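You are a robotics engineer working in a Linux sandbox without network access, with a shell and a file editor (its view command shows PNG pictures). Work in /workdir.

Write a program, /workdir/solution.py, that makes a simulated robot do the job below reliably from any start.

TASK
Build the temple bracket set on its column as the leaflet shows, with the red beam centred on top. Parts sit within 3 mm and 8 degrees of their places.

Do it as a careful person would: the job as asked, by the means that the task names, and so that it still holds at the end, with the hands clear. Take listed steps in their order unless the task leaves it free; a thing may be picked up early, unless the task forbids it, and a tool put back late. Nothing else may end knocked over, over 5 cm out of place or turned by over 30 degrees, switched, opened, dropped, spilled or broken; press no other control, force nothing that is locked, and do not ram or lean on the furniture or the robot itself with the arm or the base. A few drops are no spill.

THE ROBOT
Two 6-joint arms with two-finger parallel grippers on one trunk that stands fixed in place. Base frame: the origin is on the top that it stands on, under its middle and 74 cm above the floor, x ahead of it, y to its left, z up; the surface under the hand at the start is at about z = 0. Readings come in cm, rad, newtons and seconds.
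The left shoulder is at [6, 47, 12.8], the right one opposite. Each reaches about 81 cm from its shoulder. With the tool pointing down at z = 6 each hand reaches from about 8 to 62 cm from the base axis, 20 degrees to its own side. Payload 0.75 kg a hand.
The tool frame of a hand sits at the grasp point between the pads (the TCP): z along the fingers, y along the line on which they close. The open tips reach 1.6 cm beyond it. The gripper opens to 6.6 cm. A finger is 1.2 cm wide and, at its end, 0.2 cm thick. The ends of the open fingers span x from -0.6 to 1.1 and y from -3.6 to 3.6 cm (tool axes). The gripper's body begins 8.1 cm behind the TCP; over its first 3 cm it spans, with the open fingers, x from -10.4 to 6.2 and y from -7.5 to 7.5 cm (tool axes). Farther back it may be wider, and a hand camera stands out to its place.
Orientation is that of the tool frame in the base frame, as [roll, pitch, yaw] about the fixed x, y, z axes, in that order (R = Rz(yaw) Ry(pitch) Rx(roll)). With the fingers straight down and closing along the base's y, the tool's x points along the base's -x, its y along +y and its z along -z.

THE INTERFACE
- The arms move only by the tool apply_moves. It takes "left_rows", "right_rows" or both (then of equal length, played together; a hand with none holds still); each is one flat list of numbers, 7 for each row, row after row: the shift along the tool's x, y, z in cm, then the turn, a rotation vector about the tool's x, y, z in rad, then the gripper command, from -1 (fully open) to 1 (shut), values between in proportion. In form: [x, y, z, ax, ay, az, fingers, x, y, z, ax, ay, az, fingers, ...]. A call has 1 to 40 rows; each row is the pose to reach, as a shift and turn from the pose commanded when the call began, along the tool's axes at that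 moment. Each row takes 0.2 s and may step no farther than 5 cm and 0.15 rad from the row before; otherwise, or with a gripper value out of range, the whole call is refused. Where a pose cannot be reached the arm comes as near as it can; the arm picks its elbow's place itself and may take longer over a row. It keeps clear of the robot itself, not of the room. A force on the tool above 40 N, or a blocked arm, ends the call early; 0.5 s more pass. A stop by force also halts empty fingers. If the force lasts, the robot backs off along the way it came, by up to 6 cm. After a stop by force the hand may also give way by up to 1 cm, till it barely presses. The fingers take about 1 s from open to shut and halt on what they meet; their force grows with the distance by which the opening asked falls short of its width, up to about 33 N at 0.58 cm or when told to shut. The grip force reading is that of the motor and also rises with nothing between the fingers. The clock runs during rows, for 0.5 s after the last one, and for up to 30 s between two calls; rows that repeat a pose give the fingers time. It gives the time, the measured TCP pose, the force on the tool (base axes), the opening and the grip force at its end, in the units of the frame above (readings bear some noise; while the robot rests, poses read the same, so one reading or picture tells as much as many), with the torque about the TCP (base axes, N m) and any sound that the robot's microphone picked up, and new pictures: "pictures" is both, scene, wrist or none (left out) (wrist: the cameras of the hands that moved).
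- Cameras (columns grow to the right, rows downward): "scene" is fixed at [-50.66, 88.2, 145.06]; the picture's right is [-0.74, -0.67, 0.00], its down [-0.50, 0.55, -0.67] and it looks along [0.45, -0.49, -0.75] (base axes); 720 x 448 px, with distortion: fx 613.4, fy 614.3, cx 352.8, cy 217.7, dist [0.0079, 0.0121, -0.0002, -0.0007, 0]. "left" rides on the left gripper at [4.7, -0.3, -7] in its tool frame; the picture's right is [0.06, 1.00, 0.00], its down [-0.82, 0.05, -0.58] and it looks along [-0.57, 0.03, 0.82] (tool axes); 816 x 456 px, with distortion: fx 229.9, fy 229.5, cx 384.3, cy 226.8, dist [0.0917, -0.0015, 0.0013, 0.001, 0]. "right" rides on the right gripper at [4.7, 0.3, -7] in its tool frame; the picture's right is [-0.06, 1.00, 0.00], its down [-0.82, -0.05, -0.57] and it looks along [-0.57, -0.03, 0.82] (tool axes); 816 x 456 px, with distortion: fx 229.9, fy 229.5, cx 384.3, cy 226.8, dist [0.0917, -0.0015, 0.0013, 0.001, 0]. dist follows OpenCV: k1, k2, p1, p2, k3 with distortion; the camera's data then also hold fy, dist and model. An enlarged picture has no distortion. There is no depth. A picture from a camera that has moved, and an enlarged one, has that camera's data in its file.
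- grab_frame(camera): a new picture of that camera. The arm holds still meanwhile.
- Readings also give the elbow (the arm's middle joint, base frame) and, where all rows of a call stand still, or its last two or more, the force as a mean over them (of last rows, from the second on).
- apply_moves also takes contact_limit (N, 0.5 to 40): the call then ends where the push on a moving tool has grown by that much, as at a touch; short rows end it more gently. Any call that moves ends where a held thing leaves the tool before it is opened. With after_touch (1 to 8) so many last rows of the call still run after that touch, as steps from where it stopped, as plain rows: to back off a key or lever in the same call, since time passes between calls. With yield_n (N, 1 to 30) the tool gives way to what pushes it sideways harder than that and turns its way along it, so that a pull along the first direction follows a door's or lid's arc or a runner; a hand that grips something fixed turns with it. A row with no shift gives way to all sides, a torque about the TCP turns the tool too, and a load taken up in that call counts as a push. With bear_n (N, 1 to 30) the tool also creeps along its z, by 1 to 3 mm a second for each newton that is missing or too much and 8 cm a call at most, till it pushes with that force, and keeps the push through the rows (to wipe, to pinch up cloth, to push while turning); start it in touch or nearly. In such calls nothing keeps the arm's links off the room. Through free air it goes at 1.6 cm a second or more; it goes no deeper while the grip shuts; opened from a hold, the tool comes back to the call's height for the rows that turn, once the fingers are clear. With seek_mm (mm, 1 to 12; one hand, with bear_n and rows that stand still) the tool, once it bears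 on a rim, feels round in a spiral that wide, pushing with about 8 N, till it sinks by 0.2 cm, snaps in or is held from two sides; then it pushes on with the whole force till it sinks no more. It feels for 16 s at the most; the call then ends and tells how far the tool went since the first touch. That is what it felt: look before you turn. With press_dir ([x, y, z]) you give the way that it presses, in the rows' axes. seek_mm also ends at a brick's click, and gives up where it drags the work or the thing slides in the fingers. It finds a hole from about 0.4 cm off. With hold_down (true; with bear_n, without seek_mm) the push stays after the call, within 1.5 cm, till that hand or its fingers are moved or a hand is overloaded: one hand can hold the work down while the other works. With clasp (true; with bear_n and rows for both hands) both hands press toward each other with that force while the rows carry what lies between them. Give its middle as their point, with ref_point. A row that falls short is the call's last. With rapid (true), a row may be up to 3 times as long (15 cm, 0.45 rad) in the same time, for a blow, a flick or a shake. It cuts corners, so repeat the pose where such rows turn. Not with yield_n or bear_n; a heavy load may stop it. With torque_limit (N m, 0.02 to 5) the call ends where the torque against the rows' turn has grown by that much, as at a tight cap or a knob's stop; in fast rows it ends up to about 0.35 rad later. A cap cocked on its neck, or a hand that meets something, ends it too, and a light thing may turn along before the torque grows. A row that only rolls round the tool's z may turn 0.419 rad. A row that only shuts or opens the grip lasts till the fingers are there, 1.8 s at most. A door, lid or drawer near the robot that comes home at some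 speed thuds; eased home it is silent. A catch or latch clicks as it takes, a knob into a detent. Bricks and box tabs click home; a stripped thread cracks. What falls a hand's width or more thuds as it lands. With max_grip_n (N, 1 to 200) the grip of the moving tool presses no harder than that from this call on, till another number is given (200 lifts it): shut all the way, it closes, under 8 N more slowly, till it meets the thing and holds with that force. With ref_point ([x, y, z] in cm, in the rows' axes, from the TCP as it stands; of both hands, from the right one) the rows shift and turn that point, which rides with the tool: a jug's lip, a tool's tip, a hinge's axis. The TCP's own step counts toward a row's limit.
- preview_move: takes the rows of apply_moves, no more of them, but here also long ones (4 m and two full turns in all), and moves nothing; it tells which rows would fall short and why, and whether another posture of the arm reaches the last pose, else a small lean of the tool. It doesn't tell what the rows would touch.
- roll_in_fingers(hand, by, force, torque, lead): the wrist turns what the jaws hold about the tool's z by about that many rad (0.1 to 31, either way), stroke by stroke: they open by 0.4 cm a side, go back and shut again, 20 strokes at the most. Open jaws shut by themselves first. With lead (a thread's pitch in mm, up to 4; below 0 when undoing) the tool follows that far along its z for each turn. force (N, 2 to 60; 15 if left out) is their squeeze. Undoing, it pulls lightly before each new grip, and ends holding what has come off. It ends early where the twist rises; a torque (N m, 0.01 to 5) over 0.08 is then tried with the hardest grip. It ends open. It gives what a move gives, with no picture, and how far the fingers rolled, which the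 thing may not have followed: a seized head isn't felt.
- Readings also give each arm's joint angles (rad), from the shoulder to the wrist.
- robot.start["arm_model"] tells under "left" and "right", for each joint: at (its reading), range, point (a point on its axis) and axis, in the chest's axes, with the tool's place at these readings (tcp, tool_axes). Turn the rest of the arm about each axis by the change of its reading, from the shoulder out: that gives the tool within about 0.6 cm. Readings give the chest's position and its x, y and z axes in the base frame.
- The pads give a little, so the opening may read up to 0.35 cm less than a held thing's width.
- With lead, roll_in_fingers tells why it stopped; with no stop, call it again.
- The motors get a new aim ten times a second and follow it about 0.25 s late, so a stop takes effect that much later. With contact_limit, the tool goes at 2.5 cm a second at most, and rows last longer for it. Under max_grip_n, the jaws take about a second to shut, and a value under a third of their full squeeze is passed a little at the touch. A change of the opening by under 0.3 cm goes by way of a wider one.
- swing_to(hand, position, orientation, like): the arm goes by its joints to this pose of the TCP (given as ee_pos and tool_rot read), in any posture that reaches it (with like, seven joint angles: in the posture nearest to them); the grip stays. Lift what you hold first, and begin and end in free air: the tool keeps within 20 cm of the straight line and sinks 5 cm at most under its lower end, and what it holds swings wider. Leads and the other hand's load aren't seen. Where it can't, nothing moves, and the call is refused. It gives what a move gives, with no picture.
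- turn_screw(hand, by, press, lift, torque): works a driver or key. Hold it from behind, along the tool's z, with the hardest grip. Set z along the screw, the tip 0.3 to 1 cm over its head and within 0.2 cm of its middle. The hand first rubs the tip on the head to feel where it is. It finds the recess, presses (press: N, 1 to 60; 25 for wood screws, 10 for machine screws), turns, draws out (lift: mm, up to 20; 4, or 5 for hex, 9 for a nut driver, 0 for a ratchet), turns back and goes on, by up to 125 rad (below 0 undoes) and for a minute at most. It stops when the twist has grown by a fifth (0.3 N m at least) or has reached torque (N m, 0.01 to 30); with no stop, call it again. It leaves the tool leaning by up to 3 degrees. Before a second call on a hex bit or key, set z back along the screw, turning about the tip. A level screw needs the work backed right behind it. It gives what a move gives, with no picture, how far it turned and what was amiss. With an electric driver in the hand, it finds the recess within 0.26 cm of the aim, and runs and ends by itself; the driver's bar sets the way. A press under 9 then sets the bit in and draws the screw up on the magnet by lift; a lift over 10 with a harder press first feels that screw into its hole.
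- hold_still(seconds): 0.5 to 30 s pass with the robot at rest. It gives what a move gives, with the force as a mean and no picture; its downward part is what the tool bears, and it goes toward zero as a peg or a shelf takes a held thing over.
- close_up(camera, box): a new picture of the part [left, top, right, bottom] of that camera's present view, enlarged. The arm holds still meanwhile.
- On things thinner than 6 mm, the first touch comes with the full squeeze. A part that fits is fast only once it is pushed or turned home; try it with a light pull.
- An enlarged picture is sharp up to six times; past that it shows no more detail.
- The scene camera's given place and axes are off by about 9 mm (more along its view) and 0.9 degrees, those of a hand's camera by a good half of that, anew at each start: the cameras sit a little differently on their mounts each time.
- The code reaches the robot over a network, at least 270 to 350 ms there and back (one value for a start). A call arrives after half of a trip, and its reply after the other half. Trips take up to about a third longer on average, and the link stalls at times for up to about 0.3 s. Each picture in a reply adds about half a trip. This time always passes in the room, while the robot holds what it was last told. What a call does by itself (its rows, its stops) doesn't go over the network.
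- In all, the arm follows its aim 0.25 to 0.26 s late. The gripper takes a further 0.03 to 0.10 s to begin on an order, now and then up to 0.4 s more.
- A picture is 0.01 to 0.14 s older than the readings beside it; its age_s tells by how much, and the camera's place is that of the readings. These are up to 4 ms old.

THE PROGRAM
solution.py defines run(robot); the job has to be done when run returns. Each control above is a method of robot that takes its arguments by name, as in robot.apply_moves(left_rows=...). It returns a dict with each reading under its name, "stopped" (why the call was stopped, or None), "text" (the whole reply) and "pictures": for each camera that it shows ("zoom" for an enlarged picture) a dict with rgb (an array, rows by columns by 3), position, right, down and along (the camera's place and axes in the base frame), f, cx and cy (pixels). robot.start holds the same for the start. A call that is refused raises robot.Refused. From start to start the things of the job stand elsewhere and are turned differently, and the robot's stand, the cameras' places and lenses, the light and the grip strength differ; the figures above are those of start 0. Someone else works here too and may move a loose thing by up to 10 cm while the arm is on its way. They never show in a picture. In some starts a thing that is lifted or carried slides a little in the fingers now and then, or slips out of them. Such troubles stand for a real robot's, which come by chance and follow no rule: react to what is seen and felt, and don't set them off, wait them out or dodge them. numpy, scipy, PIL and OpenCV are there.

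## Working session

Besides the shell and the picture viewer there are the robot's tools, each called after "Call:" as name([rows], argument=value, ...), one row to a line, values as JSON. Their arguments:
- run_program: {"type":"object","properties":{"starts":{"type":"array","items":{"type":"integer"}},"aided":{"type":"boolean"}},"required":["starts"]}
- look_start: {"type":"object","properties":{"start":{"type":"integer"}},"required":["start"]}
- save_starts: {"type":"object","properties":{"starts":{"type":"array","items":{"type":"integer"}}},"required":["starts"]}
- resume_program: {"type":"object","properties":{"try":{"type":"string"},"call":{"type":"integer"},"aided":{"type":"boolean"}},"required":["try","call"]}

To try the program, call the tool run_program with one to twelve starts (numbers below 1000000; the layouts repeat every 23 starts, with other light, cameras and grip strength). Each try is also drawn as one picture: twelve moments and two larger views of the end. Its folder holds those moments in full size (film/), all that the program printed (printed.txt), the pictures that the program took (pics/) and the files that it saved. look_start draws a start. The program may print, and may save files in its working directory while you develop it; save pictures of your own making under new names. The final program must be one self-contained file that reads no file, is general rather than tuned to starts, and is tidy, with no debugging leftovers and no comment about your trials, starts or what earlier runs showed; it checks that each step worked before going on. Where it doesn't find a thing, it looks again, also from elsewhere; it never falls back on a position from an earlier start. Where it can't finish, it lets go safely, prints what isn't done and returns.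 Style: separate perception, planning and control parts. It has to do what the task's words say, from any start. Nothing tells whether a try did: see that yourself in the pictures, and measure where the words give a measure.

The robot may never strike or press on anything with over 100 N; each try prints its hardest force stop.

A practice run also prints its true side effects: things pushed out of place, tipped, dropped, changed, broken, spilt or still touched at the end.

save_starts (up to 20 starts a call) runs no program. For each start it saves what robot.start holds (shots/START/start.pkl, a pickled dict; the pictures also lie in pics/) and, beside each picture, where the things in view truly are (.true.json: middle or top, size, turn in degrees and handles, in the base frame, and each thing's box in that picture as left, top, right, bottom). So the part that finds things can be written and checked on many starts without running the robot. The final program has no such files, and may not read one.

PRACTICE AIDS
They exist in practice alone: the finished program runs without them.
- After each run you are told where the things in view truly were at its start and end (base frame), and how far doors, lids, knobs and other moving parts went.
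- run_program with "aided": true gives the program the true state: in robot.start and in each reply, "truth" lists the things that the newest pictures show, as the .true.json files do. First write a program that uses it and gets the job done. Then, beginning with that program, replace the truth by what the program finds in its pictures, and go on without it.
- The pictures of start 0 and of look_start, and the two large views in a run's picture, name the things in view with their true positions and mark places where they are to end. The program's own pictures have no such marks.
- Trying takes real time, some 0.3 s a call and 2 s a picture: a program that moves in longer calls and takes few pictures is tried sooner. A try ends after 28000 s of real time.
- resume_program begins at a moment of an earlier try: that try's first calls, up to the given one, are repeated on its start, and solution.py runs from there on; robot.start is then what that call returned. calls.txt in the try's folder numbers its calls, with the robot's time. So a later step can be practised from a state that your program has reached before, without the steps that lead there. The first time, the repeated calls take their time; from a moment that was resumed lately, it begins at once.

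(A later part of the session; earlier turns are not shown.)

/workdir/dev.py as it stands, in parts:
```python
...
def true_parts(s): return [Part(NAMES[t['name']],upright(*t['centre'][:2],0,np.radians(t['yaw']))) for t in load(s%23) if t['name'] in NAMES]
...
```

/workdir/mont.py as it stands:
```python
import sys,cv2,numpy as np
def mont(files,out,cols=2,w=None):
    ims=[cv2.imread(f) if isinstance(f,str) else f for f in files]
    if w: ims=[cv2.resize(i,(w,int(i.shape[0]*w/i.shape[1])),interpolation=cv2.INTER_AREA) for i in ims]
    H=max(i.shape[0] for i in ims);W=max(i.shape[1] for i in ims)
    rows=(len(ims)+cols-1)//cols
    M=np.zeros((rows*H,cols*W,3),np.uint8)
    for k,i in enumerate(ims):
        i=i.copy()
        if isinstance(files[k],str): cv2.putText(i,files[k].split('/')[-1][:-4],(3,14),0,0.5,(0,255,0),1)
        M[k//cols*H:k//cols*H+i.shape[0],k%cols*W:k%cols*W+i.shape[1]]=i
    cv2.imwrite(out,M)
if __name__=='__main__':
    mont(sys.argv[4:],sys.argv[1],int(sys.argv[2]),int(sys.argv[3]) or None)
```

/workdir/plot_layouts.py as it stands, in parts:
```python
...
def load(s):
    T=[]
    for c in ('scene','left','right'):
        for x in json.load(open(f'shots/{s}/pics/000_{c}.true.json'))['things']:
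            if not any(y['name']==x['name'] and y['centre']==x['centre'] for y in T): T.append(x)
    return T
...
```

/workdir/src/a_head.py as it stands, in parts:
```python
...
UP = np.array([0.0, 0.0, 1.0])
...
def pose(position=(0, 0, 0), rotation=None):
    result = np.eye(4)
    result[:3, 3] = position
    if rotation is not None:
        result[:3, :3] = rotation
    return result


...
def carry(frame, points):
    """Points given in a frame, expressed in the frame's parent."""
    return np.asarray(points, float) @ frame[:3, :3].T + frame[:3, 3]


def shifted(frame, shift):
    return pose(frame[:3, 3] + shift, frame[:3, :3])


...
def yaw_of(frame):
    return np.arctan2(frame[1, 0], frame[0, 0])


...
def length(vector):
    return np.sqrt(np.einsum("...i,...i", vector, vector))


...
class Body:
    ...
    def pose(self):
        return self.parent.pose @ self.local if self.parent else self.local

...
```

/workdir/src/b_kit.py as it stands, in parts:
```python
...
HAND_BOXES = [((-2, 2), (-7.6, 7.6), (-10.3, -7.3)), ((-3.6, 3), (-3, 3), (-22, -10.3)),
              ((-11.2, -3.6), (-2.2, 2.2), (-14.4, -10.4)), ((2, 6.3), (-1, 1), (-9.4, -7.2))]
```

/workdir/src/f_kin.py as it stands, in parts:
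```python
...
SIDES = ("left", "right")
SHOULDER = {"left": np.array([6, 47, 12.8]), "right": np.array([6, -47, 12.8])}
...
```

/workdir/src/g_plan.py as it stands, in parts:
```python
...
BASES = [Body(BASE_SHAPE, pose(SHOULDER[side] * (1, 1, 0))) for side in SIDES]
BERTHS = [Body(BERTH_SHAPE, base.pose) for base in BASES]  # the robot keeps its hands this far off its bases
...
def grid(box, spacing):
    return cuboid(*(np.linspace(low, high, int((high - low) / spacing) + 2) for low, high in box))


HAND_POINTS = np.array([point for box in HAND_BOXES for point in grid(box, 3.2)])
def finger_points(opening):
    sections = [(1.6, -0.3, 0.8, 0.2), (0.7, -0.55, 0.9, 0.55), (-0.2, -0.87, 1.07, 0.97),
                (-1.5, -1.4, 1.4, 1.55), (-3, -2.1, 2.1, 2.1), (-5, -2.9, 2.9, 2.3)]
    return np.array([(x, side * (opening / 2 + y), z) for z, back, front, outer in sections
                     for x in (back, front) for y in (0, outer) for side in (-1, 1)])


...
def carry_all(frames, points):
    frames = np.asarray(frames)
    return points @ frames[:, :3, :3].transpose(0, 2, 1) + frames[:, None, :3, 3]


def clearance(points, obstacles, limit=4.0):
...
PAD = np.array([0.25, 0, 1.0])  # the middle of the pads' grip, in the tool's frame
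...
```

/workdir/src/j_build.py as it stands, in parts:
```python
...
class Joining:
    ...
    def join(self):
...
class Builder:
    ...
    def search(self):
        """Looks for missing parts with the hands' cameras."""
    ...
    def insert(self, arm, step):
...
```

```bash
cd /workdir && cat src/c_fit.py src/d_find.py src/e_room.py
```

```text
# ======================================================================
# Perception: fitting shapes to the edges in a picture
# ======================================================================

# Each material's log(red / green) and log(green / blue), less those of grey things.
TINT = np.array([(0, 0), (0.13, 0.3), (0.45, 0.2), (0.85, 0.12), (-0.02, -0.05), (0.2, 0.7), (0, 0), (0, 0)])
BLOOM = 0.3  # pixels by which a material may seem to spread over its neighbours

# A fit's rounds: first and last window (in likely errors), least window (in pixels),
# thinning of the samples, and the weight of one sample.
ROUNDS = [(1, 0.1, 1.5, 2, 0.15), (0.2, 0.02, 1, 1.5, 0.3), (0.04, 0.005, 0.7, 1, 0.5)]


def tint_of(rgb):
    return -np.diff(np.log(np.maximum(rgb, 0) + 10), axis=-1)


class Picture:
    """A picture without distortion, and the camera that took it."""

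    def __init__(self, data, camera):
        self.rgb = np.asarray(data["rgb"], np.float32)
        self.size = np.array(self.rgb.shape[1::-1])
        self.focal = data["f"]
        self.centre = np.array([data["cx"], data["cy"]])
        self.camera = camera

    def project(self, points):
        local = carry(inverse(self.camera.pose), points)
        return local[..., :2] / np.maximum(local[..., 2:], 0.01) * self.focal + self.centre

    def rays(self, pixels):
        flat = (pixels - self.centre) / self.focal
        return np.c_[flat, np.ones(len(flat))] @ self.camera.pose[:3, :3].T

    def holds(self, pixels, border=0):
        return ((pixels >= border) & (pixels <= self.size - 1 - border)).all(-1)


def read_pixels(image, pixels):
    return cv2.remap(image, pixels.astype(np.float32), None, cv2.INTER_LINEAR,
                     borderMode=cv2.BORDER_REPLICATE)


def cast(bodies, eye, rays):
    """Depth, normal and material of what each ray meets first."""
    depth = np.full(len(rays), 1e4)
    normal = np.zeros_like(rays)
    material = np.full(len(rays), ANYTHING)
    unit = rays / length(rays)[:, None]
    for body in bodies:
        frame = body.pose
        origin = carry(inverse(frame), eye)
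        for solid in body.shape.solids:
            toward = frame[:3, :3] @ (solid.centre - origin)
            close = np.flatnonzero(toward @ toward - (unit @ toward) ** 2 < solid.radius ** 2)
            if not close.size:
                continue
            normals = solid.planes[:, :3] @ frame[:3, :3].T
            slope = rays[close] @ normals.T + 1e-12
            crossing = -(solid.planes[:, :3] @ origin + solid.planes[:, 3]) / slope
            entries = np.where(slope < 0, crossing, -np.inf)
            entry = entries.max(1)
            hit = (entry > 0) & (entry < np.where(slope > 0, crossing, np.inf).min(1)) & (entry < depth[close])
            depth[close[hit]] = entry[hit]
            normal[close[hit]] = normals[entries[hit].argmax(1)]
            material[close[hit]] = solid.material
    return depth, normal, material


def edge_points(body, picture, spacing):
    """Points along a body's contours and sharp front edges, and the edges' directions."""
    frame = body.pose
    start, end, first, second = body.shape.edges.transpose(1, 0, 2)
    eye = carry(inverse(frame), picture.camera.pose[:3, 3])
    facing = ((eye - start) * first).sum(1) > 0, ((eye - start) * second).sum(1) > 0
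    drawn = (facing[0] != facing[1]) | (facing[0] & ((first * second).sum(1) < 0.6))
    angle = np.arctan2(length(np.cross(start - eye, end - eye)), ((start - eye) * (end - eye)).sum(1))
    counts = np.diff(np.cumsum(drawn * angle * picture.focal / spacing).astype(int), prepend=0)
    edge = np.repeat(np.arange(len(counts)), counts)
    share = (np.arange(len(edge)) - (np.cumsum(counts) - counts)[edge] + 0.5) / counts[edge]
    run = (end - start)[edge]
    return carry(frame, start[edge] + share[:, None] * run), run @ frame[:3, :3].T


class Outline:
    """Samples of the edges that the bodies should show in a picture."""

    def __init__(self, picture, bodies, spacing, covers=()):
        self.picture, self.bodies = picture, bodies
        found = [edge_points(body, picture, spacing) for body in bodies]
        owner = np.repeat(np.arange(len(bodies)), [len(points) for points, _ in found])
        points, runs = map(np.concatenate, zip(*found))
        inside = picture.holds(picture.project(points), 5)
        owner, points, runs = owner[inside], points[inside], runs[inside]
        pixels = picture.project(points)
        along = picture.project(points + 1e-3 * runs) - pixels
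        across = along @ [[0, 1], [-1, 0]] / (length(along)[:, None] + 1e-12)

        eye = picture.camera.pose[:3, 3]
        rays = picture.rays(np.concatenate([pixels - 2 * across, pixels + 2 * across, pixels]))
        depth, normal, material = cast([*bodies, *covers], eye, rays)
        step = np.abs(((eye + rays * depth[:, None] - np.tile(points, (3, 1))) * normal).sum(1))
        depth, material, step = (values.reshape(3, -1) for values in (depth, material, step))
        normal = normal.reshape(3, -1, 3)
        visible = depth[2] > (points - eye) @ picture.camera.pose[:3, 2] - 0.03
        sides = material[:2]
        fold = ((normal[0] * normal[1]).sum(1) < 0.8) | (step[:2].max(0) > 0.2)
        real = (sides[0] != sides[1]) | (fold & np.isin(sides[0], (WOOD, REDDISH, RED)))
        keep = visible & real & (sides != UNSURE).all(0)
        self.owner, self.points = owner[keep], points[keep]
        self.pixels, self.across = pixels[keep], across[keep]
        self.sides = sides[:, keep]
        self.contrast = self.sides[0] != self.sides[1]

    def slopes(self, nodes):
        """How far each sample shifts across its edge as each node moves along and about its own axes."""
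        camera = self.picture.camera
        local = carry(inverse(camera.pose), self.points)
        pull = np.c_[self.across, -(self.across * local[:, :2]).sum(1) / local[:, 2]]
        pull = pull @ camera.pose[:3, :3].T * self.picture.focal / local[:, 2:]
        columns = [np.zeros((len(pull), 0))]
        for node in nodes:
            frame = node.pose
            sign = np.array([body.rides_on(node) for body in self.bodies], int) - camera.rides_on(node)
            twist = np.cross(self.points - frame[:3, 3], pull)
            columns.append(np.c_[pull @ frame[:3, :3], twist @ frame[:3, :3]] * sign[self.owner, None])
        return np.hstack(columns)

    def bloom_slopes(self):
        each = np.eye(len(TINT))
        return each[self.sides[0]] - each[self.sides[1]]

    def rarity(self):
        """Weights by which the few samples on a long part's ends count as much as the many along it."""
        peers = (self.owner[:, None] == self.owner) & self.contrast
        return 1 / (((self.across @ self.across.T) ** 4 * peers).sum(1) + 12)

    def candidates(self, reach):
        """Offsets of the picture's edges near each sample, and how well each suits the materials."""
        if not len(self.pixels):
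            return np.zeros((0, 6)), np.zeros((0, 6))
        steps = np.arange(-reach - 3, reach + 4)
        line = self.pixels[:, None] + steps[:, None] * self.across[:, None]
        along = (self.across @ [[0, 1], [-1, 0]])[:, None]
        profile = np.mean([read_pixels(self.picture.rgb, line + k * along) for k in range(-2, 3)], axis=0)
        rough = self.contrast & np.isin(self.sides, (STONE, ANYTHING)).all(0)
        if rough.any():  # stone differs from the table by its speckles alone
            strips = [read_pixels(self.picture.rgb, line[rough] + k * along[rough]) for k in range(-12, 13, 2)]
            profile[rough] = 130 * np.tanh(np.std(strips, axis=0) / (0.15 * np.mean(strips, axis=0) + 2))
        change = length(gaussian_filter1d(profile, 0.9, axis=1, order=1))
        before, here, after = change[:, 2:-4], change[:, 3:-3], change[:, 4:-2]
        peak = (here > before) & (here >= after) & (here > 0.5 * np.maximum(change[:, 1:-5], change[:, 5:-1]))
        offset = steps[3:-3] + np.clip(0.5 * (before - after) / np.minimum(before - 2 * here + after, -1e-6), -1, 1)

        smooth = gaussian_filter1d(profile, 0.8, axis=1)
        tint, light = tint_of(smooth), smooth.mean(-1) + 10
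        faint = 1.5 + 0.025 * light[:, 3:-3]
        weight = peak * here ** 2 / (here ** 2 + faint ** 2) * self.picture.holds(line[:, 3:-3], 2)
        weight = weight * self.suitability(tint[:, 6:] - tint[:, :-6], np.log(light[:, 6:] / light[:, :-6]), rough)
        best = np.argsort(-weight, axis=1)[:, :6]
        return np.take_along_axis(offset, best, 1), np.take_along_axis(weight, best, 1)

    def suitability(self, tint_step, light_step, rough):
        wanted = (TINT[self.sides[1]] - TINT[self.sides[0]])[:, None]
        size = length(wanted) + 1e-6
        share = (tint_step * wanted).sum(-1) / size
        tinted = ramp(share / size, 0.1, 0.4) * ramp(share / (length(tint_step) + 1e-6), 0.6, 0.85)
        darker = self.sides == np.where(rough, ANYTHING, BLACK)
        brightening = light_step * np.where(darker[0], 1, -1)[:, None]
        dark = np.where(rough[:, None], ramp(brightening, 0.2, 0.7), 0.3 + 0.7 * ramp(brightening, 0.05, 0.35))
        alike = 0.7 * ramp(length(tint_step), 0.45, 0.25)
        return np.where(size > 0.2, tinted, np.where(self.contrast[:, None], dark, alike))


@dataclass
class Match:
    """How well a body's outline lies on edges of the pictures."""
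    samples: int  # on borders between materials
    border: float  # share of those that lie on a suitable edge
    folds: float  # strength of the edges under the samples within one material

    def holds(self, share=0.6, samples=12):
        return self.samples >= samples and self.border >= share


def agree(slopes, offsets, weights, stiffness, start, widths, trust):
    """The step that brings samples onto edges, looked for in ever narrower windows."""
    step = np.zeros(len(start))
    for width in widths:
        miss = offsets - (slopes @ step)[:, None]
        odds = weights * np.exp(-0.5 * (miss / width[:, None]) ** 2)
        odds *= (trust / width ** 2 / (odds.sum(1) + 0.15))[:, None]
        normal = slopes.T @ (slopes * odds.sum(1)[:, None]) + np.diag(stiffness)
        step = np.linalg.solve(normal, slopes.T @ (odds * offsets).sum(1) - stiffness * start)
    return step


def fit(pictures, bodies, freedom, covers=(), spacing=5.0, scatter=0.0):
    """Moves nodes so that the bodies lie on the pictures' edges, and gives each body's Match.

    freedom maps each node that may move to its likely error along and about its own axes.
    With scatter, the search begins that many likely errors off, at random.
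    """
    nodes = list(freedom)
    expected = [node.local if node.expected is None else node.expected for node in nodes]
    for node in nodes:
        node.local = node.local @ moved(np.eye(4), scatter * RANDOM.normal(size=6) * freedom[node])
    blooms = len(pictures) * len(TINT)
    sigma = np.concatenate([*freedom.values(), np.full(blooms, BLOOM)]) + 1e-5
    for wide, narrow, floor, thinning, trust in ROUNDS:
        outlines = [Outline(picture, bodies, spacing * thinning, covers) for picture in pictures]
        slopes = np.c_[np.concatenate([outline.slopes(nodes) for outline in outlines]),
                       block_diag(*(outline.bloom_slopes() for outline in outlines))]
        spread = np.minimum(length(slopes * sigma), 40)
        reach = int(min(2.5 * wide * spread.max(initial=0) + 5, 70))
        offsets, weights = map(np.concatenate, zip(*(outline.candidates(reach) for outline in outlines)))
        contrast = np.concatenate([outline.contrast for outline in outlines])
        usable = weights * (contrast | (spread * wide < 4))[:, None]
        start = np.concatenate([*(offset_from(node.local, old) for node, old in zip(nodes, expected)),
                                np.zeros(blooms)])
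        widths = np.hypot(floor, np.geomspace(wide, narrow, 10)[:, None] * spread)
        step = agree(slopes, offsets, usable, sigma ** -2, start, widths, trust)
        for node, own in zip(nodes, step[:-blooms].reshape(-1, 6)):
            node.local = node.local @ moved(np.eye(4), own)

    strength = (weights * (np.abs(offsets - (slopes @ step)[:, None]) < 1.5)).max(1)
    owner = np.concatenate([outline.owner for outline in outlines])
    rarity = np.concatenate([outline.rarity() for outline in outlines])
    matches = {}
    for index, body in enumerate(bodies):
        border, folds = (owner == index) & contrast, strength[(owner == index) & ~contrast]
        matches[body] = Match(border.sum(), rarity[border] @ (strength[border] > 0.15) / (rarity[border].sum() + 1e-9),
                              folds.sum() / (len(folds) + 2))
    return matches


def overall(matches):
    """The Match of several bodies together."""
    counts = np.array([match.samples for match in matches])
    shares = counts / max(counts.sum(), 1)
    return Match(counts.sum(), shares @ [match.border for match in matches],
                 shares @ [match.folds for match in matches])


def best_fit(pictures, bodies, freedom, covers=(), tries=6, enough=0.88, witnesses=None):
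    """Fits from several beginnings, until one is good enough, and keeps the best."""
    beginning = {node: node.local for node in freedom}
    results = []
    for attempt in range(tries):
        restore(beginning)
        matches = fit(pictures, bodies, freedom, covers, scatter=1.2 * (attempt > 0))
        total = overall([matches[body] for body in witnesses or bodies])
        merit = total.border * total.samples / (total.samples + 5)
        results.append((merit + 0.2 * total.folds, matches, {node: node.local for node in freedom}))
        if merit >= enough:
            break
    _, matches, poses = max(results, key=lambda result: result[0])
    restore(poses)
    return matches


def settle(pictures, bodies, freedom, wide, covers):
    """A fit that searches farther where it must. wide maps nodes to their greater
    likely errors and to the bodies that show whether the node has been found."""
    matches = best_fit(pictures, bodies, freedom, covers, 3, 0.8)
    for node, (sigma, witnesses) in wide.items():
        near = overall([matches[body] for body in witnesses])
        if near.border < 0.8:
            before, expected = {node: node.local for node in freedom}, node.expected
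            best_fit(pictures, bodies, {node: sigma}, covers, 10, witnesses=witnesses)
            node.expected = None if expected is None else node.local
            farther = best_fit(pictures, bodies, freedom, covers, 1)
            far = overall([farther[body] for body in witnesses])
            if far.border * min(far.samples / max(near.samples, 1), 1) > near.border + 0.05:
                matches = farther
            else:
                restore(before)
                node.expected = expected
    return matches


def restore(poses):
    for node, local in poses.items():
        node.local = local


# ======================================================================
# Perception: finding parts on the table
# ======================================================================

CELL = 0.25


def colour_maps(picture):
    """For each pixel, how much it looks like wood, reddish wood, red lacquer and something grey."""
    tint = tint_of(cv2.GaussianBlur(picture.rgb, (0, 0), 1))
    sparse = tint[::4, ::4].reshape(-1, 2)
    grey = sparse[(np.abs(sparse) < (0.25, 0.35)).all(1) & (picture.rgb[::4, ::4, 1].ravel() > 35)]
    if len(grey):
        tint = tint - np.median(grey, axis=0)
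    strength, hue = length(tint), np.degrees(np.arctan2(tint[..., 1], tint[..., 0]))
    return {
        WOOD: ramp(strength, 0.11, 0.21) * ramp(hue, 38, 48) * ramp(hue, 110, 95),
        GOLD: ramp(strength, 0.15, 0.3) * ramp(hue, 38, 48) * ramp(hue, 110, 95),
        REDDISH: ramp(strength, 0.1, 0.24) * ramp(hue - 45 * np.minimum(strength, 0.7), -27, -17) * ramp(hue, 48, 38),
        RED: ramp(strength, 0.25, 0.45) * ramp(hue, -20, -10) * ramp(hue, 26, 16),
        ANYTHING: ramp(strength, 0.35, 0.2)}


class TopView:
    """A picture laid flat on a level plane, with the evidence for each material in each cell."""

    def __init__(self, picture, low, high, height=1.2, covers=()):
        self.low, self.height = np.asarray(low, float), height
        self.eye = picture.camera.pose[:3, 3]
        xs, ys = (np.arange(start, end, CELL) for start, end in zip(low, high))
        self.points = np.stack(np.broadcast_arrays(xs[None], ys[:, None], height), -1)
        pixels = picture.project(self.points)
        self.seen = picture.holds(pixels, 1)
        if covers:
            depth = cast(covers, self.eye, self.points.reshape(-1, 3) - self.eye)[0]
            hidden = (depth < 1).reshape(self.seen.shape).astype(np.uint8)
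            self.seen &= cv2.dilate(hidden, np.ones((3, 3))) == 0
        blur = max(0.3 * CELL * picture.focal / length(self.points.mean((0, 1)) - self.eye), 0.3)

        def flat(image):
            return read_pixels(cv2.GaussianBlur(image.astype(np.float32), (0, 0), blur), pixels)

        self.evidence = {material: flat(image) for material, image in colour_maps(picture).items()}
        grey = self.evidence[ANYTHING]
        light = np.log(picture.rgb.mean(-1) + 10)
        self.light = flat(light)
        disc = cv2.getStructuringElement(cv2.MORPH_ELLIPSE, (25, 25))
        plain = cv2.morphologyEx(self.light, cv2.MORPH_OPEN, np.ones((7, 7)))
        dark = grey * ramp(cv2.morphologyEx(plain, cv2.MORPH_CLOSE, disc) - self.light, 0.08, 0.4)
        self.evidence[BLACK] = cv2.morphologyEx(dark, cv2.MORPH_CLOSE, np.ones((7, 7)))  # bridges glare
        grain = flat(np.abs(cv2.GaussianBlur(light, (0, 0), 0.6) - cv2.GaussianBlur(light, (0, 0), 2)))
        self.grain = cv2.medianBlur(grain, 5) * grey

    def template(self, shape, frame, material, place):
        """The cells that a material of the shape covers when it stands at the place."""
        half = int((length(shape.high[:2]) + shape.high[2] + 2) / CELL)
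        image = np.zeros((2 * half + 1, 2 * half + 1), np.uint8)
        for solid in shape.solids:
            rays = carry(frame, solid.corners) + [*place, 0] - self.eye
            flat = self.eye[:2] + rays[:, :2] * (self.height - self.eye[2]) / np.minimum(rays[:, 2:], -1)
            corners = cv2.convexHull((((flat - place) / CELL + half) * 16).astype(np.int32))
            cv2.fillConvexPoly(image, corners, int(solid.material == material), shift=4)
        return image

    def scores(self, kind, frame, place, window):
        """How well the kind, turned as the frame is, explains the evidence around each cell of the window."""
        inside = self.template(kind.shape, frame, kind.material, place)
        ring = cv2.dilate(inside, np.ones((7, 7))) - inside
        kernel = (inside / (inside.sum() + 1) - 0.8 * ring / (ring.sum() + 1)).astype(np.float32)
        size = len(kernel)
        evidence = np.pad(np.where(self.seen, self.evidence[kind.material], 0.25).astype(np.float32), size // 2)
        rows, columns = window
        return cv2.matchTemplate(evidence[rows.start:rows.stop + size - 1, columns.start:columns.stop + size - 1],
                                 kernel, cv2.TM_CCORR)

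    def guesses(self, kind, limit):
        """Scores and poses, best first, at which a part of this kind may lie."""
        best, yaws = np.zeros(self.seen.shape, np.float32), np.zeros(self.seen.shape)
        solid = cv2.blur(self.evidence[kind.material] * self.seen, (5, 5)) > 0.45
        tile = int(max(0.4 * length(self.points.mean((0, 1)) - self.eye), 8) / CELL)
        count = 1 if kind is COLUMN else int(kind.period * max(length(kind.shape.high[:2]), 3.9))
        for top, left in itertools.product(*(range(0, size, tile) for size in best.shape)):
            window = slice(top, min(top + tile, best.shape[0])), slice(left, min(left + tile, best.shape[1]))
            if not solid[window].any() and kind is not COLUMN:
                continue
            place = self.points[window].mean((0, 1))[:2]
            for yaw in np.arange(count) * kind.period / count:
                scores = self.scores(kind, upright(0, 0, 0, yaw), place, window)
                yaws[window][scores > best[window]] = yaw
                best[window] = np.maximum(best[window], scores)
        peaks = np.argwhere((best == cv2.dilate(best, np.ones((11, 11)))) & (best > 0.25))
        peaks = sorted(map(tuple, peaks), key=lambda cell: -best[cell])[:limit]
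        return [(best[cell], upright(*self.points[cell][:2], 0, yaws[cell])) for cell in peaks]


def foot_yaw(picture, column, covers):
    """The direction of the long side of the column's speckled foot, and how clearly it shows."""
    centre = column.pose[:2, 3]
    view = TopView(picture, centre - 12, centre + 12, FOOT[2] - 0.4, covers)
    usable = view.seen & (cv2.erode(view.evidence[ANYTHING], np.ones((5, 5))) > 0.5)
    offsets, grain = view.points[usable][:, :2] - centre, view.grain[usable]
    yaws, scores = np.radians(np.arange(0, 180, 2)), []
    for yaw in yaws:
        beyond = (np.abs(offsets @ rot_z(yaw)[:2, :2]) - FOOT[:2]).max(1)
        inside, around = grain[beyond < 0], grain[(beyond > 0) & (beyond < 3)]
        inside, around = inside.sum() / (len(inside) + 50), around.sum() / (len(around) + 1)
        scores.append((inside - around) / (inside + around + 1e-6))
    return yaws[np.argmax(scores)], max(scores)


def trim_share(picture, part, maps, covers):
    """The share of a part's pegs, tenon or caps in view that show in their colour."""
    trims = [solid for solid in part.shape.solids if solid.material not in (part.kind.material, STONE)]
    if not trims:
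        return 1.0
    eye = picture.camera.pose[:3, 3]
    spots = carry(part.pose, [solid.centre + (0.8 if solid.material == GOLD else 0.1) * UP for solid in trims])
    pixels = picture.project(spots)
    shown = picture.holds(pixels, 2) & (cast([part, *covers], eye, spots - eye)[2] == trims[0].material)
    if not shown.any():
        return 0.7
    image = cv2.dilate(maps[WOOD].astype(np.float32), np.ones((3, 3)))
    return ramp(read_pixels(image, pixels[shown][None]), 0.1, 0.6).mean()


SLIDE = np.array([0.4, 0.4, 0, 0, 0, 0.1])


def trim_shift(picture, part, maps, covers):
    """How far a long part must slide lengthwise for its pegs or caps to show."""
    shifts = np.arange(-4, 4.1, 0.25)
    shares = [trim_share(picture, Part(part.kind, part.pose @ pose((shift, 0, 0))), maps, covers) for shift in shifts]
    return shifts[np.argmax(uniform_filter1d(shares, 3) + shares - 0.03 * np.abs(shifts))]


def core_points(part):
    half = part.shape.high[0] - 1
    return carry(part.pose, [(x, 0, 1.28) for x in np.linspace(-half, half, int(2 * half) + 2)])


def share_in_view(picture, part, covers):
    eye, points = picture.camera.pose[:3, 3], core_points(part)
    return np.mean(picture.holds(picture.project(points)) & (cast(covers, eye, points - eye)[0] > 1))


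def examine(picture, kind, frame, rest, doubt, maps, covers):
    """Refines a guess. Gives its merit, how sure it is and the part; doubt is the camera's likely error."""
    stand = Body(None, frame)
    part = Part(kind, rest, stand)
    freedom = {stand: SLIDE + doubt}
    weight = 1.0
    if kind is COLUMN:
        fit([picture], [part], {stand: 2 * SLIDE + doubt}, covers, 3)
        yaw, clearness = foot_yaw(picture, part, covers)
        stand.local = upright(*stand.local[:2, 3], 0, yaw)
        weight = ramp(clearness, 0, 0.15)
    match = fit([picture], [part], freedom, covers, 3)[part]
    if kind is not COLUMN and match.border > 0.3 and trim_share(picture, part, maps, covers) < 0.8:
        stand.local = stand.local @ pose((trim_shift(picture, part, maps, covers), 0, 0))
        match = fit([picture], [part], freedom, covers, 3)[part]
    details = ramp(match.folds, -0.1, 0.45) if kind.material == WOOD else trim_share(picture, part, maps, covers)
    weight *= ramp(match.samples, 5, 20) * ramp(share_in_view(picture, part, covers), -1.5, 1)
    eye = picture.camera.pose[:3, 3]
    ray = carry(stand.pose, 1.5 * UP) - eye
    stand.local = upright(*(eye + ray * (1.5 - eye[2]) / ray[2])[:2], 0, yaw_of(stand.pose))
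    part.attach(None)
    merit = match.border + (match.folds if kind.material == WOOD else 0.3 * details)
    return merit, weight * details * match.border, part


def identify(picture, kind, frame, *setting):
    """The part that best explains a guess, standing or fallen over, and how sure it is."""
    def best(turns, falls):
        return max((examine(picture, kind, frame @ upright(0, 0, 0, turn), resting(kind.shape, rot(fall)), *setting)
                    for turn in turns for fall in falls), key=lambda option: option[0])

    merit, sureness, part = best((0, np.pi / 2) if kind is SMALL_BLOCK else (0,), [(0, 0, 0)])
    if kind.falls and 0.15 < sureness < 0.95:
        other = best(np.arange(0, 6, np.pi / 4 if kind.material == WOOD else np.pi), kind.falls)
        if other[0] > merit + 0.05:
            merit, sureness, part = other
    return part, sureness


def overlap(first, second):
    return second.shape.distance(carry(inverse(second.pose), core_points(first)), 1).min() < 0.4


def find_parts(picture, kinds, low, high, doubt=0.0, covers=(), hints=()):
    """Parts of the given kinds that may lie in a stretch of the table, each with how sure it is.
    Glare can hide a part's colour, so the places of the hints are examined in any case."""
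    view = TopView(picture, low, high, covers=covers)
    maps = colour_maps(picture)
    found = {}
    for kind in kinds:
        guesses = view.guesses(kind, 12 if kind is SMALL_BLOCK else 4)
        guesses += [(1, upright(*hint.middle[:2], 0, yaw_of(hint.pose)) @ pose((0, aside, 0)))
                    for hint in hints if hint.kind is kind for aside in (0, -1, 1, -2, 2)]
        for score, frame in guesses:
            if not any(sureness > 0.9 and overlap(Part(kind, frame), other) for other, sureness in found.items()):
                part, sureness = identify(picture, kind, frame, doubt, maps, covers)
                found[part] = sureness * ramp(score, 0, 0.35)
    return found


def distinct(found, least):
    """The surest of the found parts that do not overlap each other."""
    kept = []
    for part in sorted(found, key=found.get, reverse=True):
        if found[part] > least and not any(overlap(part, other) for other in kept):
            kept.append(part)
    return kept


# ======================================================================
# Perception: the room
# ======================================================================

LEAFLET_WIDTH = 42


def block(xs, ys, zs):
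    return Shape([Solid(cuboid(xs, ys, zs))])


CLUTTER = block((22, 70), (3, 80), (0, 13))


def line_contrast(picture, axis, levels, span, slant):
    """For level lines across an axis at several slants: the step in colour over each, all along it."""
    slants = np.radians(np.arange(-slant, slant + 0.1, 0.5))
    along = np.arange(*span, 1.0)
    image = np.log(cv2.GaussianBlur(picture.rgb, (0, 0), 0.8) + 10)
    steps = []
    for slant in slants:
        level = levels[:, None] + np.tan(slant) * (along - along.mean())
        points = np.stack(np.broadcast_arrays(*(level, along)[::1 - 2 * axis], 0.0), -1)
        beyond, before = (picture.project(points + shift * np.eye(3)[axis]) for shift in (0.5, -0.5))
        steps.append((read_pixels(image, beyond) - read_pixels(image, before)) * picture.holds(beyond)[..., None])
    return slants, along, np.array(steps)


def find_wall(picture, axis, nearest, farthest, span):
    """The first wall between two levels of an axis. If none shows, it is taken to be at the nearest."""
    outward = np.sign(farthest - nearest)
    levels = np.arange(nearest, farthest, outward * CELL)
    slants, along, steps = line_contrast(picture, axis, levels, span, 2.5)
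    scores = np.quantile(length(median_filter(steps, (1, 1, 11, 1))), 0.4, axis=-1)
    best = scores.max(0)
    clear = (best == maximum_filter1d(best, 13)) & (best > max(0.6 * best.max(), 0.06))
    first = np.argmax(clear)
    slant = slants[scores[:, first].argmax()] * clear.any()
    foot = (levels[first], along.mean())[::1 - 2 * axis]
    facing = np.arctan2(outward * axis, outward * (1 - axis)) + (2 * axis - 1) * slant
    return Body(block((0, 30), (-150, 150), (-1, 150)), upright(*foot, 0, facing))


def find_leaflet(picture):
    """The leaflet's stand, from the bright edge at its foot."""
    levels = np.arange(44, 66, CELL)
    slants, along, steps = line_contrast(picture, 0, levels, (-70, 40), 7)
    scores = uniform_filter1d(np.clip(steps.min(-1), 0, 0.7), LEAFLET_WIDTH, mode="constant")
    slant, level, middle = np.unravel_index(scores.argmax(), scores.shape)
    x = levels[level] + np.tan(slants[slant]) * (along[middle] - along.mean())
    half = LEAFLET_WIDTH / 2 + 1
    stand = [(back, y, z) for back, z in [(0, 0), (16, 26.5), (19.5, 0)] for y in (-half, half)]
    return Body(Shape([Solid(stand)]), upright(x, along[middle] - 0.5, 0, -slants[slant]))
```

```bash
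cd /workdir && export OMP_NUM_THREADS=1 OPENBLAS_NUM_THREADS=1 && cat exp/prev.py && python3 - <<'E'
from dev import *
import re,collections
P=pickle.load(open('runs/013_start3/prev.pkl','rb'))
print(len(P))
C=collections.Counter(re.sub(r'[-\d.]+','#',p[3])[:330] for p in P)
for k,v in C.most_common(12): print(v,k)
for s in range(23):
    o=[]
    for p in true_parts(s):
        for side in SIDES:
            d=length(carry(p.pose,p.shape.corners)[:,:2]-SHOULDER[side][:2]).min()
            if d<17: o.append((p.kind.name,side,(p.pose[:2,3]-SHOULDER[side][:2]).round(1).tolist(),round(length(p.pose[:2,3]-SHOULDER[side][:2]),1),round(np.degrees(yaw_of(p.pose)))))
    if o: print(s,o)
E
```

```text
def run(robot):
    out=[];rng=np.random.default_rng(1);shown=0
    for side in SIDES:
        arm=Arm(robot,side);sh=SHOULDER[side]
        arm.travel_to(pose(sh*(1,1,0)+(26,0,18),DOWN),[TABLE])
        n=0
        while n<(500 if side=='right' else 100):
            r=rng.uniform(11,24);a=rng.uniform(-.5,1.3)*(1 if side=='right' else -1)
            t=pose(sh*(1,1,0)+(r*np.cos(a),r*np.sin(a),1.6+8*(rng.random()<.25)),rot_z(rng.uniform(0,6.28))@rot_y(rng.uniform(-.8,.8))@DOWN)@pose(-PAD)
            j=joints_for(side,t)
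            if (j<LOWEST).any() or (j>HIGHEST).any(): continue
            ps=links(side,np.linspace(arm.joints,j,5)[1:])[2]
            rows=[float(v) for p in ps for v in (*offset_from(p,arm.command),-1)]
            try: tx=robot.preview_move(**{side+'_rows':rows})['text']
            except robot.Refused as e: tx='REF '+str(e)
            out.append((side,t,j,tx));n+=1
    pickle.dump(out,open('prev.pkl','wb'))
600
383 every row is in reach
85 right hand would fall short: row # (row #: the arm would meet the robot's body; short by # cm and # rad; no clear posture reaches the last pose from here; it does with the tool turned by [#, #, #] rad about the base axes)
50 right hand would fall short: row # (row #: the arm would meet the robot's body; short by # cm and # rad; no clear posture reaches the last pose from here)
26 right hand would fall short: row #, # (row #: the arm would meet the robot's body; short by # cm and # rad; no clear posture reaches the last pose from here)
22 left hand would fall short: row # (row #: the arm would meet the robot's body; short by # cm and # rad; no clear posture reaches the last pose from here; it does with the tool turned by [#, #, #] rad about the base axes)
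12 right hand would fall short: row # (row #: joint # at its end (# is at the shoulder); short by # cm and # rad; another posture of the arm reaches the last pose)
9 left hand would fall short: row # (row #: the arm would meet the robot's body; short by # cm and # rad; no clear posture reaches the last pose from here)
5 right hand would fall short: row # (row #: the arm would meet the robot's body; short by # cm and # rad; another posture of the arm reaches the last pose)
3 left hand would fall short: row # (row #: joint # at its end (# is at the shoulder); short by # cm and # rad; another posture of the arm reaches the last pose)
2 left hand would fall short: row #, # (row #: the arm would meet the robot's body; short by # cm and # rad; no clear posture reaches the last pose from here)
2 right hand would fall short: row #, # (row #: the arm would meet the robot's body; short by # cm and # rad; no clear posture reaches the last pose from here; it does with the tool turned by [#, #, #] rad about the base axes)
1 left hand would fall short: row # (row #: the arm would meet the robot's body; short by # cm and # rad; another posture of the arm reaches the last pose)
0 [('small block', 'right', [17.5, 6.8], np.float64(18.8), 33)]
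1 [('small block', 'right', [14.9, 6.6], np.float64(16.3), 111)]
2 [('small block', 'right', [10.6, 13.9], np.float64(17.5), 167)]
3 [('small block', 'right', [15.3, 1.5], np.float64(15.4), -70)]
4 [('small block', 'right', [13.9, 8.7], np.float64(16.4), 140), ('small block', 'right', [8.3, -12.5], np.float64(15.0), 55)]
5 [('small block', 'right', [18.8, 3.8], np.float64(19.2), 58)]
6 [('small block', 'right', [13.4, 6.9], np.float64(15.1), 48)]
7 [('small block', 'right', [16.0, 5.9], np.float64(17.1), -11)]
8 [('small block', 'right', [11.8, 13.1], np.float64(17.6), 12), ('small block', 'right', [14.9, 1.6], np.float64(15.0), -6)]
10 [('small block', 'right', [12.7, 4.5], np.float64(13.5), -60), ('red beam', 'right', [25.2, -7.6], np.float64(26.3), 166)]
12 [('small block', 'right', [14.1, -5.4], np.float64(15.1), -15)]
15 [('small block', 'right', [9.3, 9.5], np.float64(13.3), -151)]
16 [('small block', 'right', [11.7, 12.5], np.float64(17.1), 73), ('small block', 'right', [16.5, -4.2], np.float64(17.0), -67)]
17 [('small block', 'right', [5.5, 14.2], np.float64(15.2), -9)]
18 [('small block', 'right', [16.3, 4.7], np.float64(17.0), 54)]
19 [('small block', 'right', [15.1, -6.4], np.float64(16.4), 132)]
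20 [('small block', 'right', [18.4, -3.9], np.float64(18.8), -159)]
21 [('red beam', 'right', [24.8, -4.5], np.float64(25.2), 18)]
22 [('small block', 'right', [16.5, 4.1], np.float64(17.0), 6)]
```

```bash
cd /workdir && export OMP_NUM_THREADS=1 OPENBLAS_NUM_THREADS=1 && python3 - <<'E'
from dev import *
import re
P=pickle.load(open('runs/013_start3/prev.pkl','rb'))
rows=[]
for side,t,j,tx in P:
    if side!='right' or t[2,3]>5: continue
    sh=SHOULDER[side]*(1,1,0);p=carry(t,PAD)-sh;r=length(p[:2])
    if r>15.5 or 'joint' in tx: continue
    u=np.r_[p[:2]/r,0];v=np.cross(UP,u)
    pts=carry(t,np.r_[finger_points(6.6),HAND_POINTS])
    m=re.search(r'short by ([\d.]+) cm',tx)
    rows.append((r,np.degrees(np.arctan2(p[1],p[0])),np.degrees(np.arctan2(t[:3,0]@v,t[:3,0]@u)),np.degrees(np.arcsin(t[:3,2]@u)),np.degrees(np.arcsin(t[:3,2]@v)),clearance(pts,BERTHS).min(),clearance(pts,BASES).min(),j[1],j[2],j[4],'OK' if 'every' in tx else m[1]))
for r in sorted(rows):
    if r[-1]=='OK' or r[6]>2.0: print(' '.join('%7.1f'%x for x in r[:-1]),r[-1])
E
python3 - <<'E'
import cv2
a=cv2.imread('/workdir/shots/15/pics/000_scene.png');print(a.shape)
import glob;print(glob.glob('/workdir/runs/012_start3/pics/*')[:3])
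E
```

```text
   12.7    54.5  -157.1   -16.5    -6.9    -1.7     0.6    -0.2     2.6     1.1 OK
   12.8   -13.0  -156.0   -24.8   -10.7    -1.6     0.6    -0.1     2.5     1.2 OK
   13.0    71.7   161.2   -40.6    12.8    -1.4     1.1     0.2     2.4     1.3 OK
   13.6    71.8  -135.5   -27.6   -27.1    -1.9     0.3     0.1     2.5     1.3 OK
   13.7   -14.5    21.4   -10.5    -4.1    -1.1    -1.0    -0.3     2.7     1.0 OK
   13.7    15.7  -167.1   -33.7    -7.3    -0.4     2.1     0.0     2.4     1.3 OK
   14.4    62.5   173.4     5.3    -0.6    -1.0     0.8    -0.5     2.8     0.8 OK
   14.5    73.9    52.2   -21.0   -27.6    -1.7     0.9     0.0     2.5     1.2 OK
   14.7   -17.5   -39.7   -31.2    25.4    -0.9     1.6     0.1     2.4     1.3 OK
   15.0   -26.0  -161.3   -35.6   -11.4     0.5     3.0     0.1     2.4     1.3 OK
   15.0    28.1    40.3   -25.5   -21.4    -0.6     1.9     0.0     2.5     1.2 OK
   15.2    49.8    28.4    -6.7    -3.6    -0.7     0.3    -0.3     2.7     0.9 OK
   15.2     2.8   167.2     1.3    -0.3     0.4     2.2    -0.4     2.7     0.8 OK
   15.3    67.4  -108.2    -9.7   -31.0    -1.7     1.0    -0.1     2.6     1.1 OK
   15.4    -9.3  -109.8   -13.5   -40.4    -1.4     1.2     0.1     2.5     1.2 OK
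(448, 720, 3)
['/workdir/runs/012_start3/pics/106_zoom.png', '/workdir/runs/012_start3/pics/408_zoom.png', '/workdir/runs/012_start3/pics/122_zoom.png']
```

```bash
cd /workdir && export OMP_NUM_THREADS=1 OPENBLAS_NUM_THREADS=1 && cat > /tmp/b.py <<'E'
import sys;sys.path.insert(0,'/workdir')
from dev import *
import re
from scipy.optimize import differential_evolution,minimize
P=[p for p in pickle.load(open('runs/013_start3/prev.pkl','rb')) if 'joint' not in p[3]]
ok=np.array(['every' in p[3] for p in P])
T=np.array([shifted(p[1],-SHOULDER[p[0]]*(1,1,0)) for p in P])
b=clearance(carry_all([p[1] for p in P],np.r_[finger_points(6.6),HAND_POINTS]),BERTHS).min(1)
for lo in np.arange(-4,2,.5): m=(b>=lo)&(b<lo+.5);print(lo,m.sum(),ok[m].sum())
# box model of the hand: union of boxes ; body: vertical capsule/cylinders
zs=np.arange(-20,2.1,1.)
A=carry_all(T,np.c_[0*zs,0*zs,zs]);R=length(A[...,:2])
for i,z in enumerate(zs):
    o=np.argsort(R[:,i]);e=np.cumsum(ok[o])+((~ok).sum()-np.cumsum(~ok[o]));print('axis z',z,'errors',e.min(),'at r',R[o[e.argmin()],i].round(1))
F=finger_points(6.6)
for nm,pts in [('tips',F[:8]),('f2',F[:24]),('fingers',F),('rail',np.array(grid(HAND_BOXES[0],1.5)))]:
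    r=length(carry_all(T,pts)[...,:2]).min(1);o=np.argsort(r);e=np.cumsum(ok[o])+((~ok).sum()-np.cumsum(~ok[o]));print(nm,e.min(),r[o[e.argmin()]])
import matplotlib;matplotlib.use('Agg');import matplotlib.pyplot as plt
f,ax=plt.subplots(1,3,figsize=(15,6))
for pts,c in [(F,'r')]+[(np.array(grid(bx,1.5)),c) for bx,c in zip(HAND_BOXES,'bgym')]:
    q=carry_all(T[ok],pts).reshape(-1,3);q=q[length(q[:,:2])<16];ax[0].plot(length(q[:,:2]),q[:,2],c+'.',ms=2)
    rr=np.array([p[0]=='right' for p in P]);q=carry_all(T[ok&rr],pts).reshape(-1,3);q=q[length(q[:,:2])<18]
    ax[1].plot(*q[q[:,2]<5,:2].T,c+'.',ms=2);ax[2].plot(*q[(q[:,2]>5)&(q[:,2]<11),:2].T,c+'.',ms=2)
for a in ax:a.set_aspect(1);a.grid()
plt.tight_layout();plt.savefig('v/a.png',dpi=80)
E
python3 /tmp/b.py
```

```text
-4.0 15 0
-3.5 15 0
-3.0 14 0
-2.5 62 0
-2.0 41 7
-1.5 33 7
-1.0 29 15
-0.5 37 25
0.0 31 28
0.5 28 27
1.0 36 35
1.5 24 23
axis z -20.0 errors 132 at r 16.8
axis z -19.0 errors 130 at r 16.8
axis z -18.0 errors 129 at r 16.8
axis z -17.0 errors 130 at r 16.4
axis z -16.0 errors 128 at r 16.5
axis z -15.0 errors 126 at r 17.5
axis z -14.0 errors 124 at r 16.9
axis z -13.0 errors 120 at r 16.7
axis z -12.0 errors 118 at r 16.5
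axis z -11.0 errors 113 at r 16.4
axis z -10.0 errors 111 at r 16.4
axis z -9.0 errors 110 at r 16.3
axis z -8.0 errors 108 at r 17.2
axis z -7.0 errors 104 at r 16.9
axis z -6.0 errors 102 at r 16.3
axis z -5.0 errors 102 at r 16.2
axis z -4.0 errors 107 at r 16.2
axis z -3.0 errors 115 at r 16.3
axis z -2.0 errors 121 at r 16.1
axis z -1.0 errors 129 at r 15.7
axis z 0.0 errors 135 at r 16.1
axis z 1.0 errors 140 at r 15.9
axis z 2.0 errors 147 at r 15.4
tips 137 11.957484954394298
f2 128 12.31501195303814
fingers 92 10.861837418231618
rail 99 9.519802680393779Traceback (most recent call last):
  File "/tmp/b.py", line 18, in <module>
    import matplotlib;matplotlib.use('Agg');import matplotlib.pyplot as plt
    ^^^^^^^^^^^^^^^^^
ModuleNotFoundError: No module named 'matplotlib'
```

```bash
cd /workdir && export OMP_NUM_THREADS=1 OPENBLAS_NUM_THREADS=1 && cat > /tmp/b.py <<'E'
import sys;sys.path.insert(0,'/workdir')
from dev import *
P=[p for p in pickle.load(open('runs/013_start3/prev.pkl','rb')) if 'joint' not in p[3]]
ok=np.array(['every' in p[3] for p in P])
T=np.array([shifted(p[1],-SHOULDER[p[0]]*(1,1,0)) for p in P])
F=finger_points(6.6)
im=np.full((560,1200,3),255,np.uint8)
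def pl(o,xy,c):
    for x,y in xy: cv2.circle(im,(int(o[0]+x*18),int(o[1]-y*18)),1,c,-1)
O=[(10,540),(380,340),(820,340)]
for o in O:
    pl(o,[(x,y) for x in np.arange(0,18,.2) for y in range(-10,30,5)]+[(x,y) for x in range(0,18,5) for y in np.arange(-10,30,.2)],(210,210,210))
for pts,c in [(F,(0,0,255))]+[(np.array(grid(bx,1.5)),c) for bx,c in zip(HAND_BOXES,[(255,0,0),(0,160,0),(0,180,200),(200,0,200)])]:
    q=carry_all(T[ok],pts).reshape(-1,3);q=q[length(q[:,:2])<14];pl(O[0],np.c_[length(q[:,:2]),q[:,2]],c)
    rr=np.array([p[0]=='right' for p in P]);q=carry_all(T[ok&rr],pts).reshape(-1,3);q=q[length(q[:,:2])<15]
    pl(O[1],q[q[:,2]<5,:2],c);pl(O[2],q[(q[:,2]>5)&(q[:,2]<11),:2],c)
cv2.imwrite('v/a.png',im)
E
python3 /tmp/b.py
```

```text
(no output)
```

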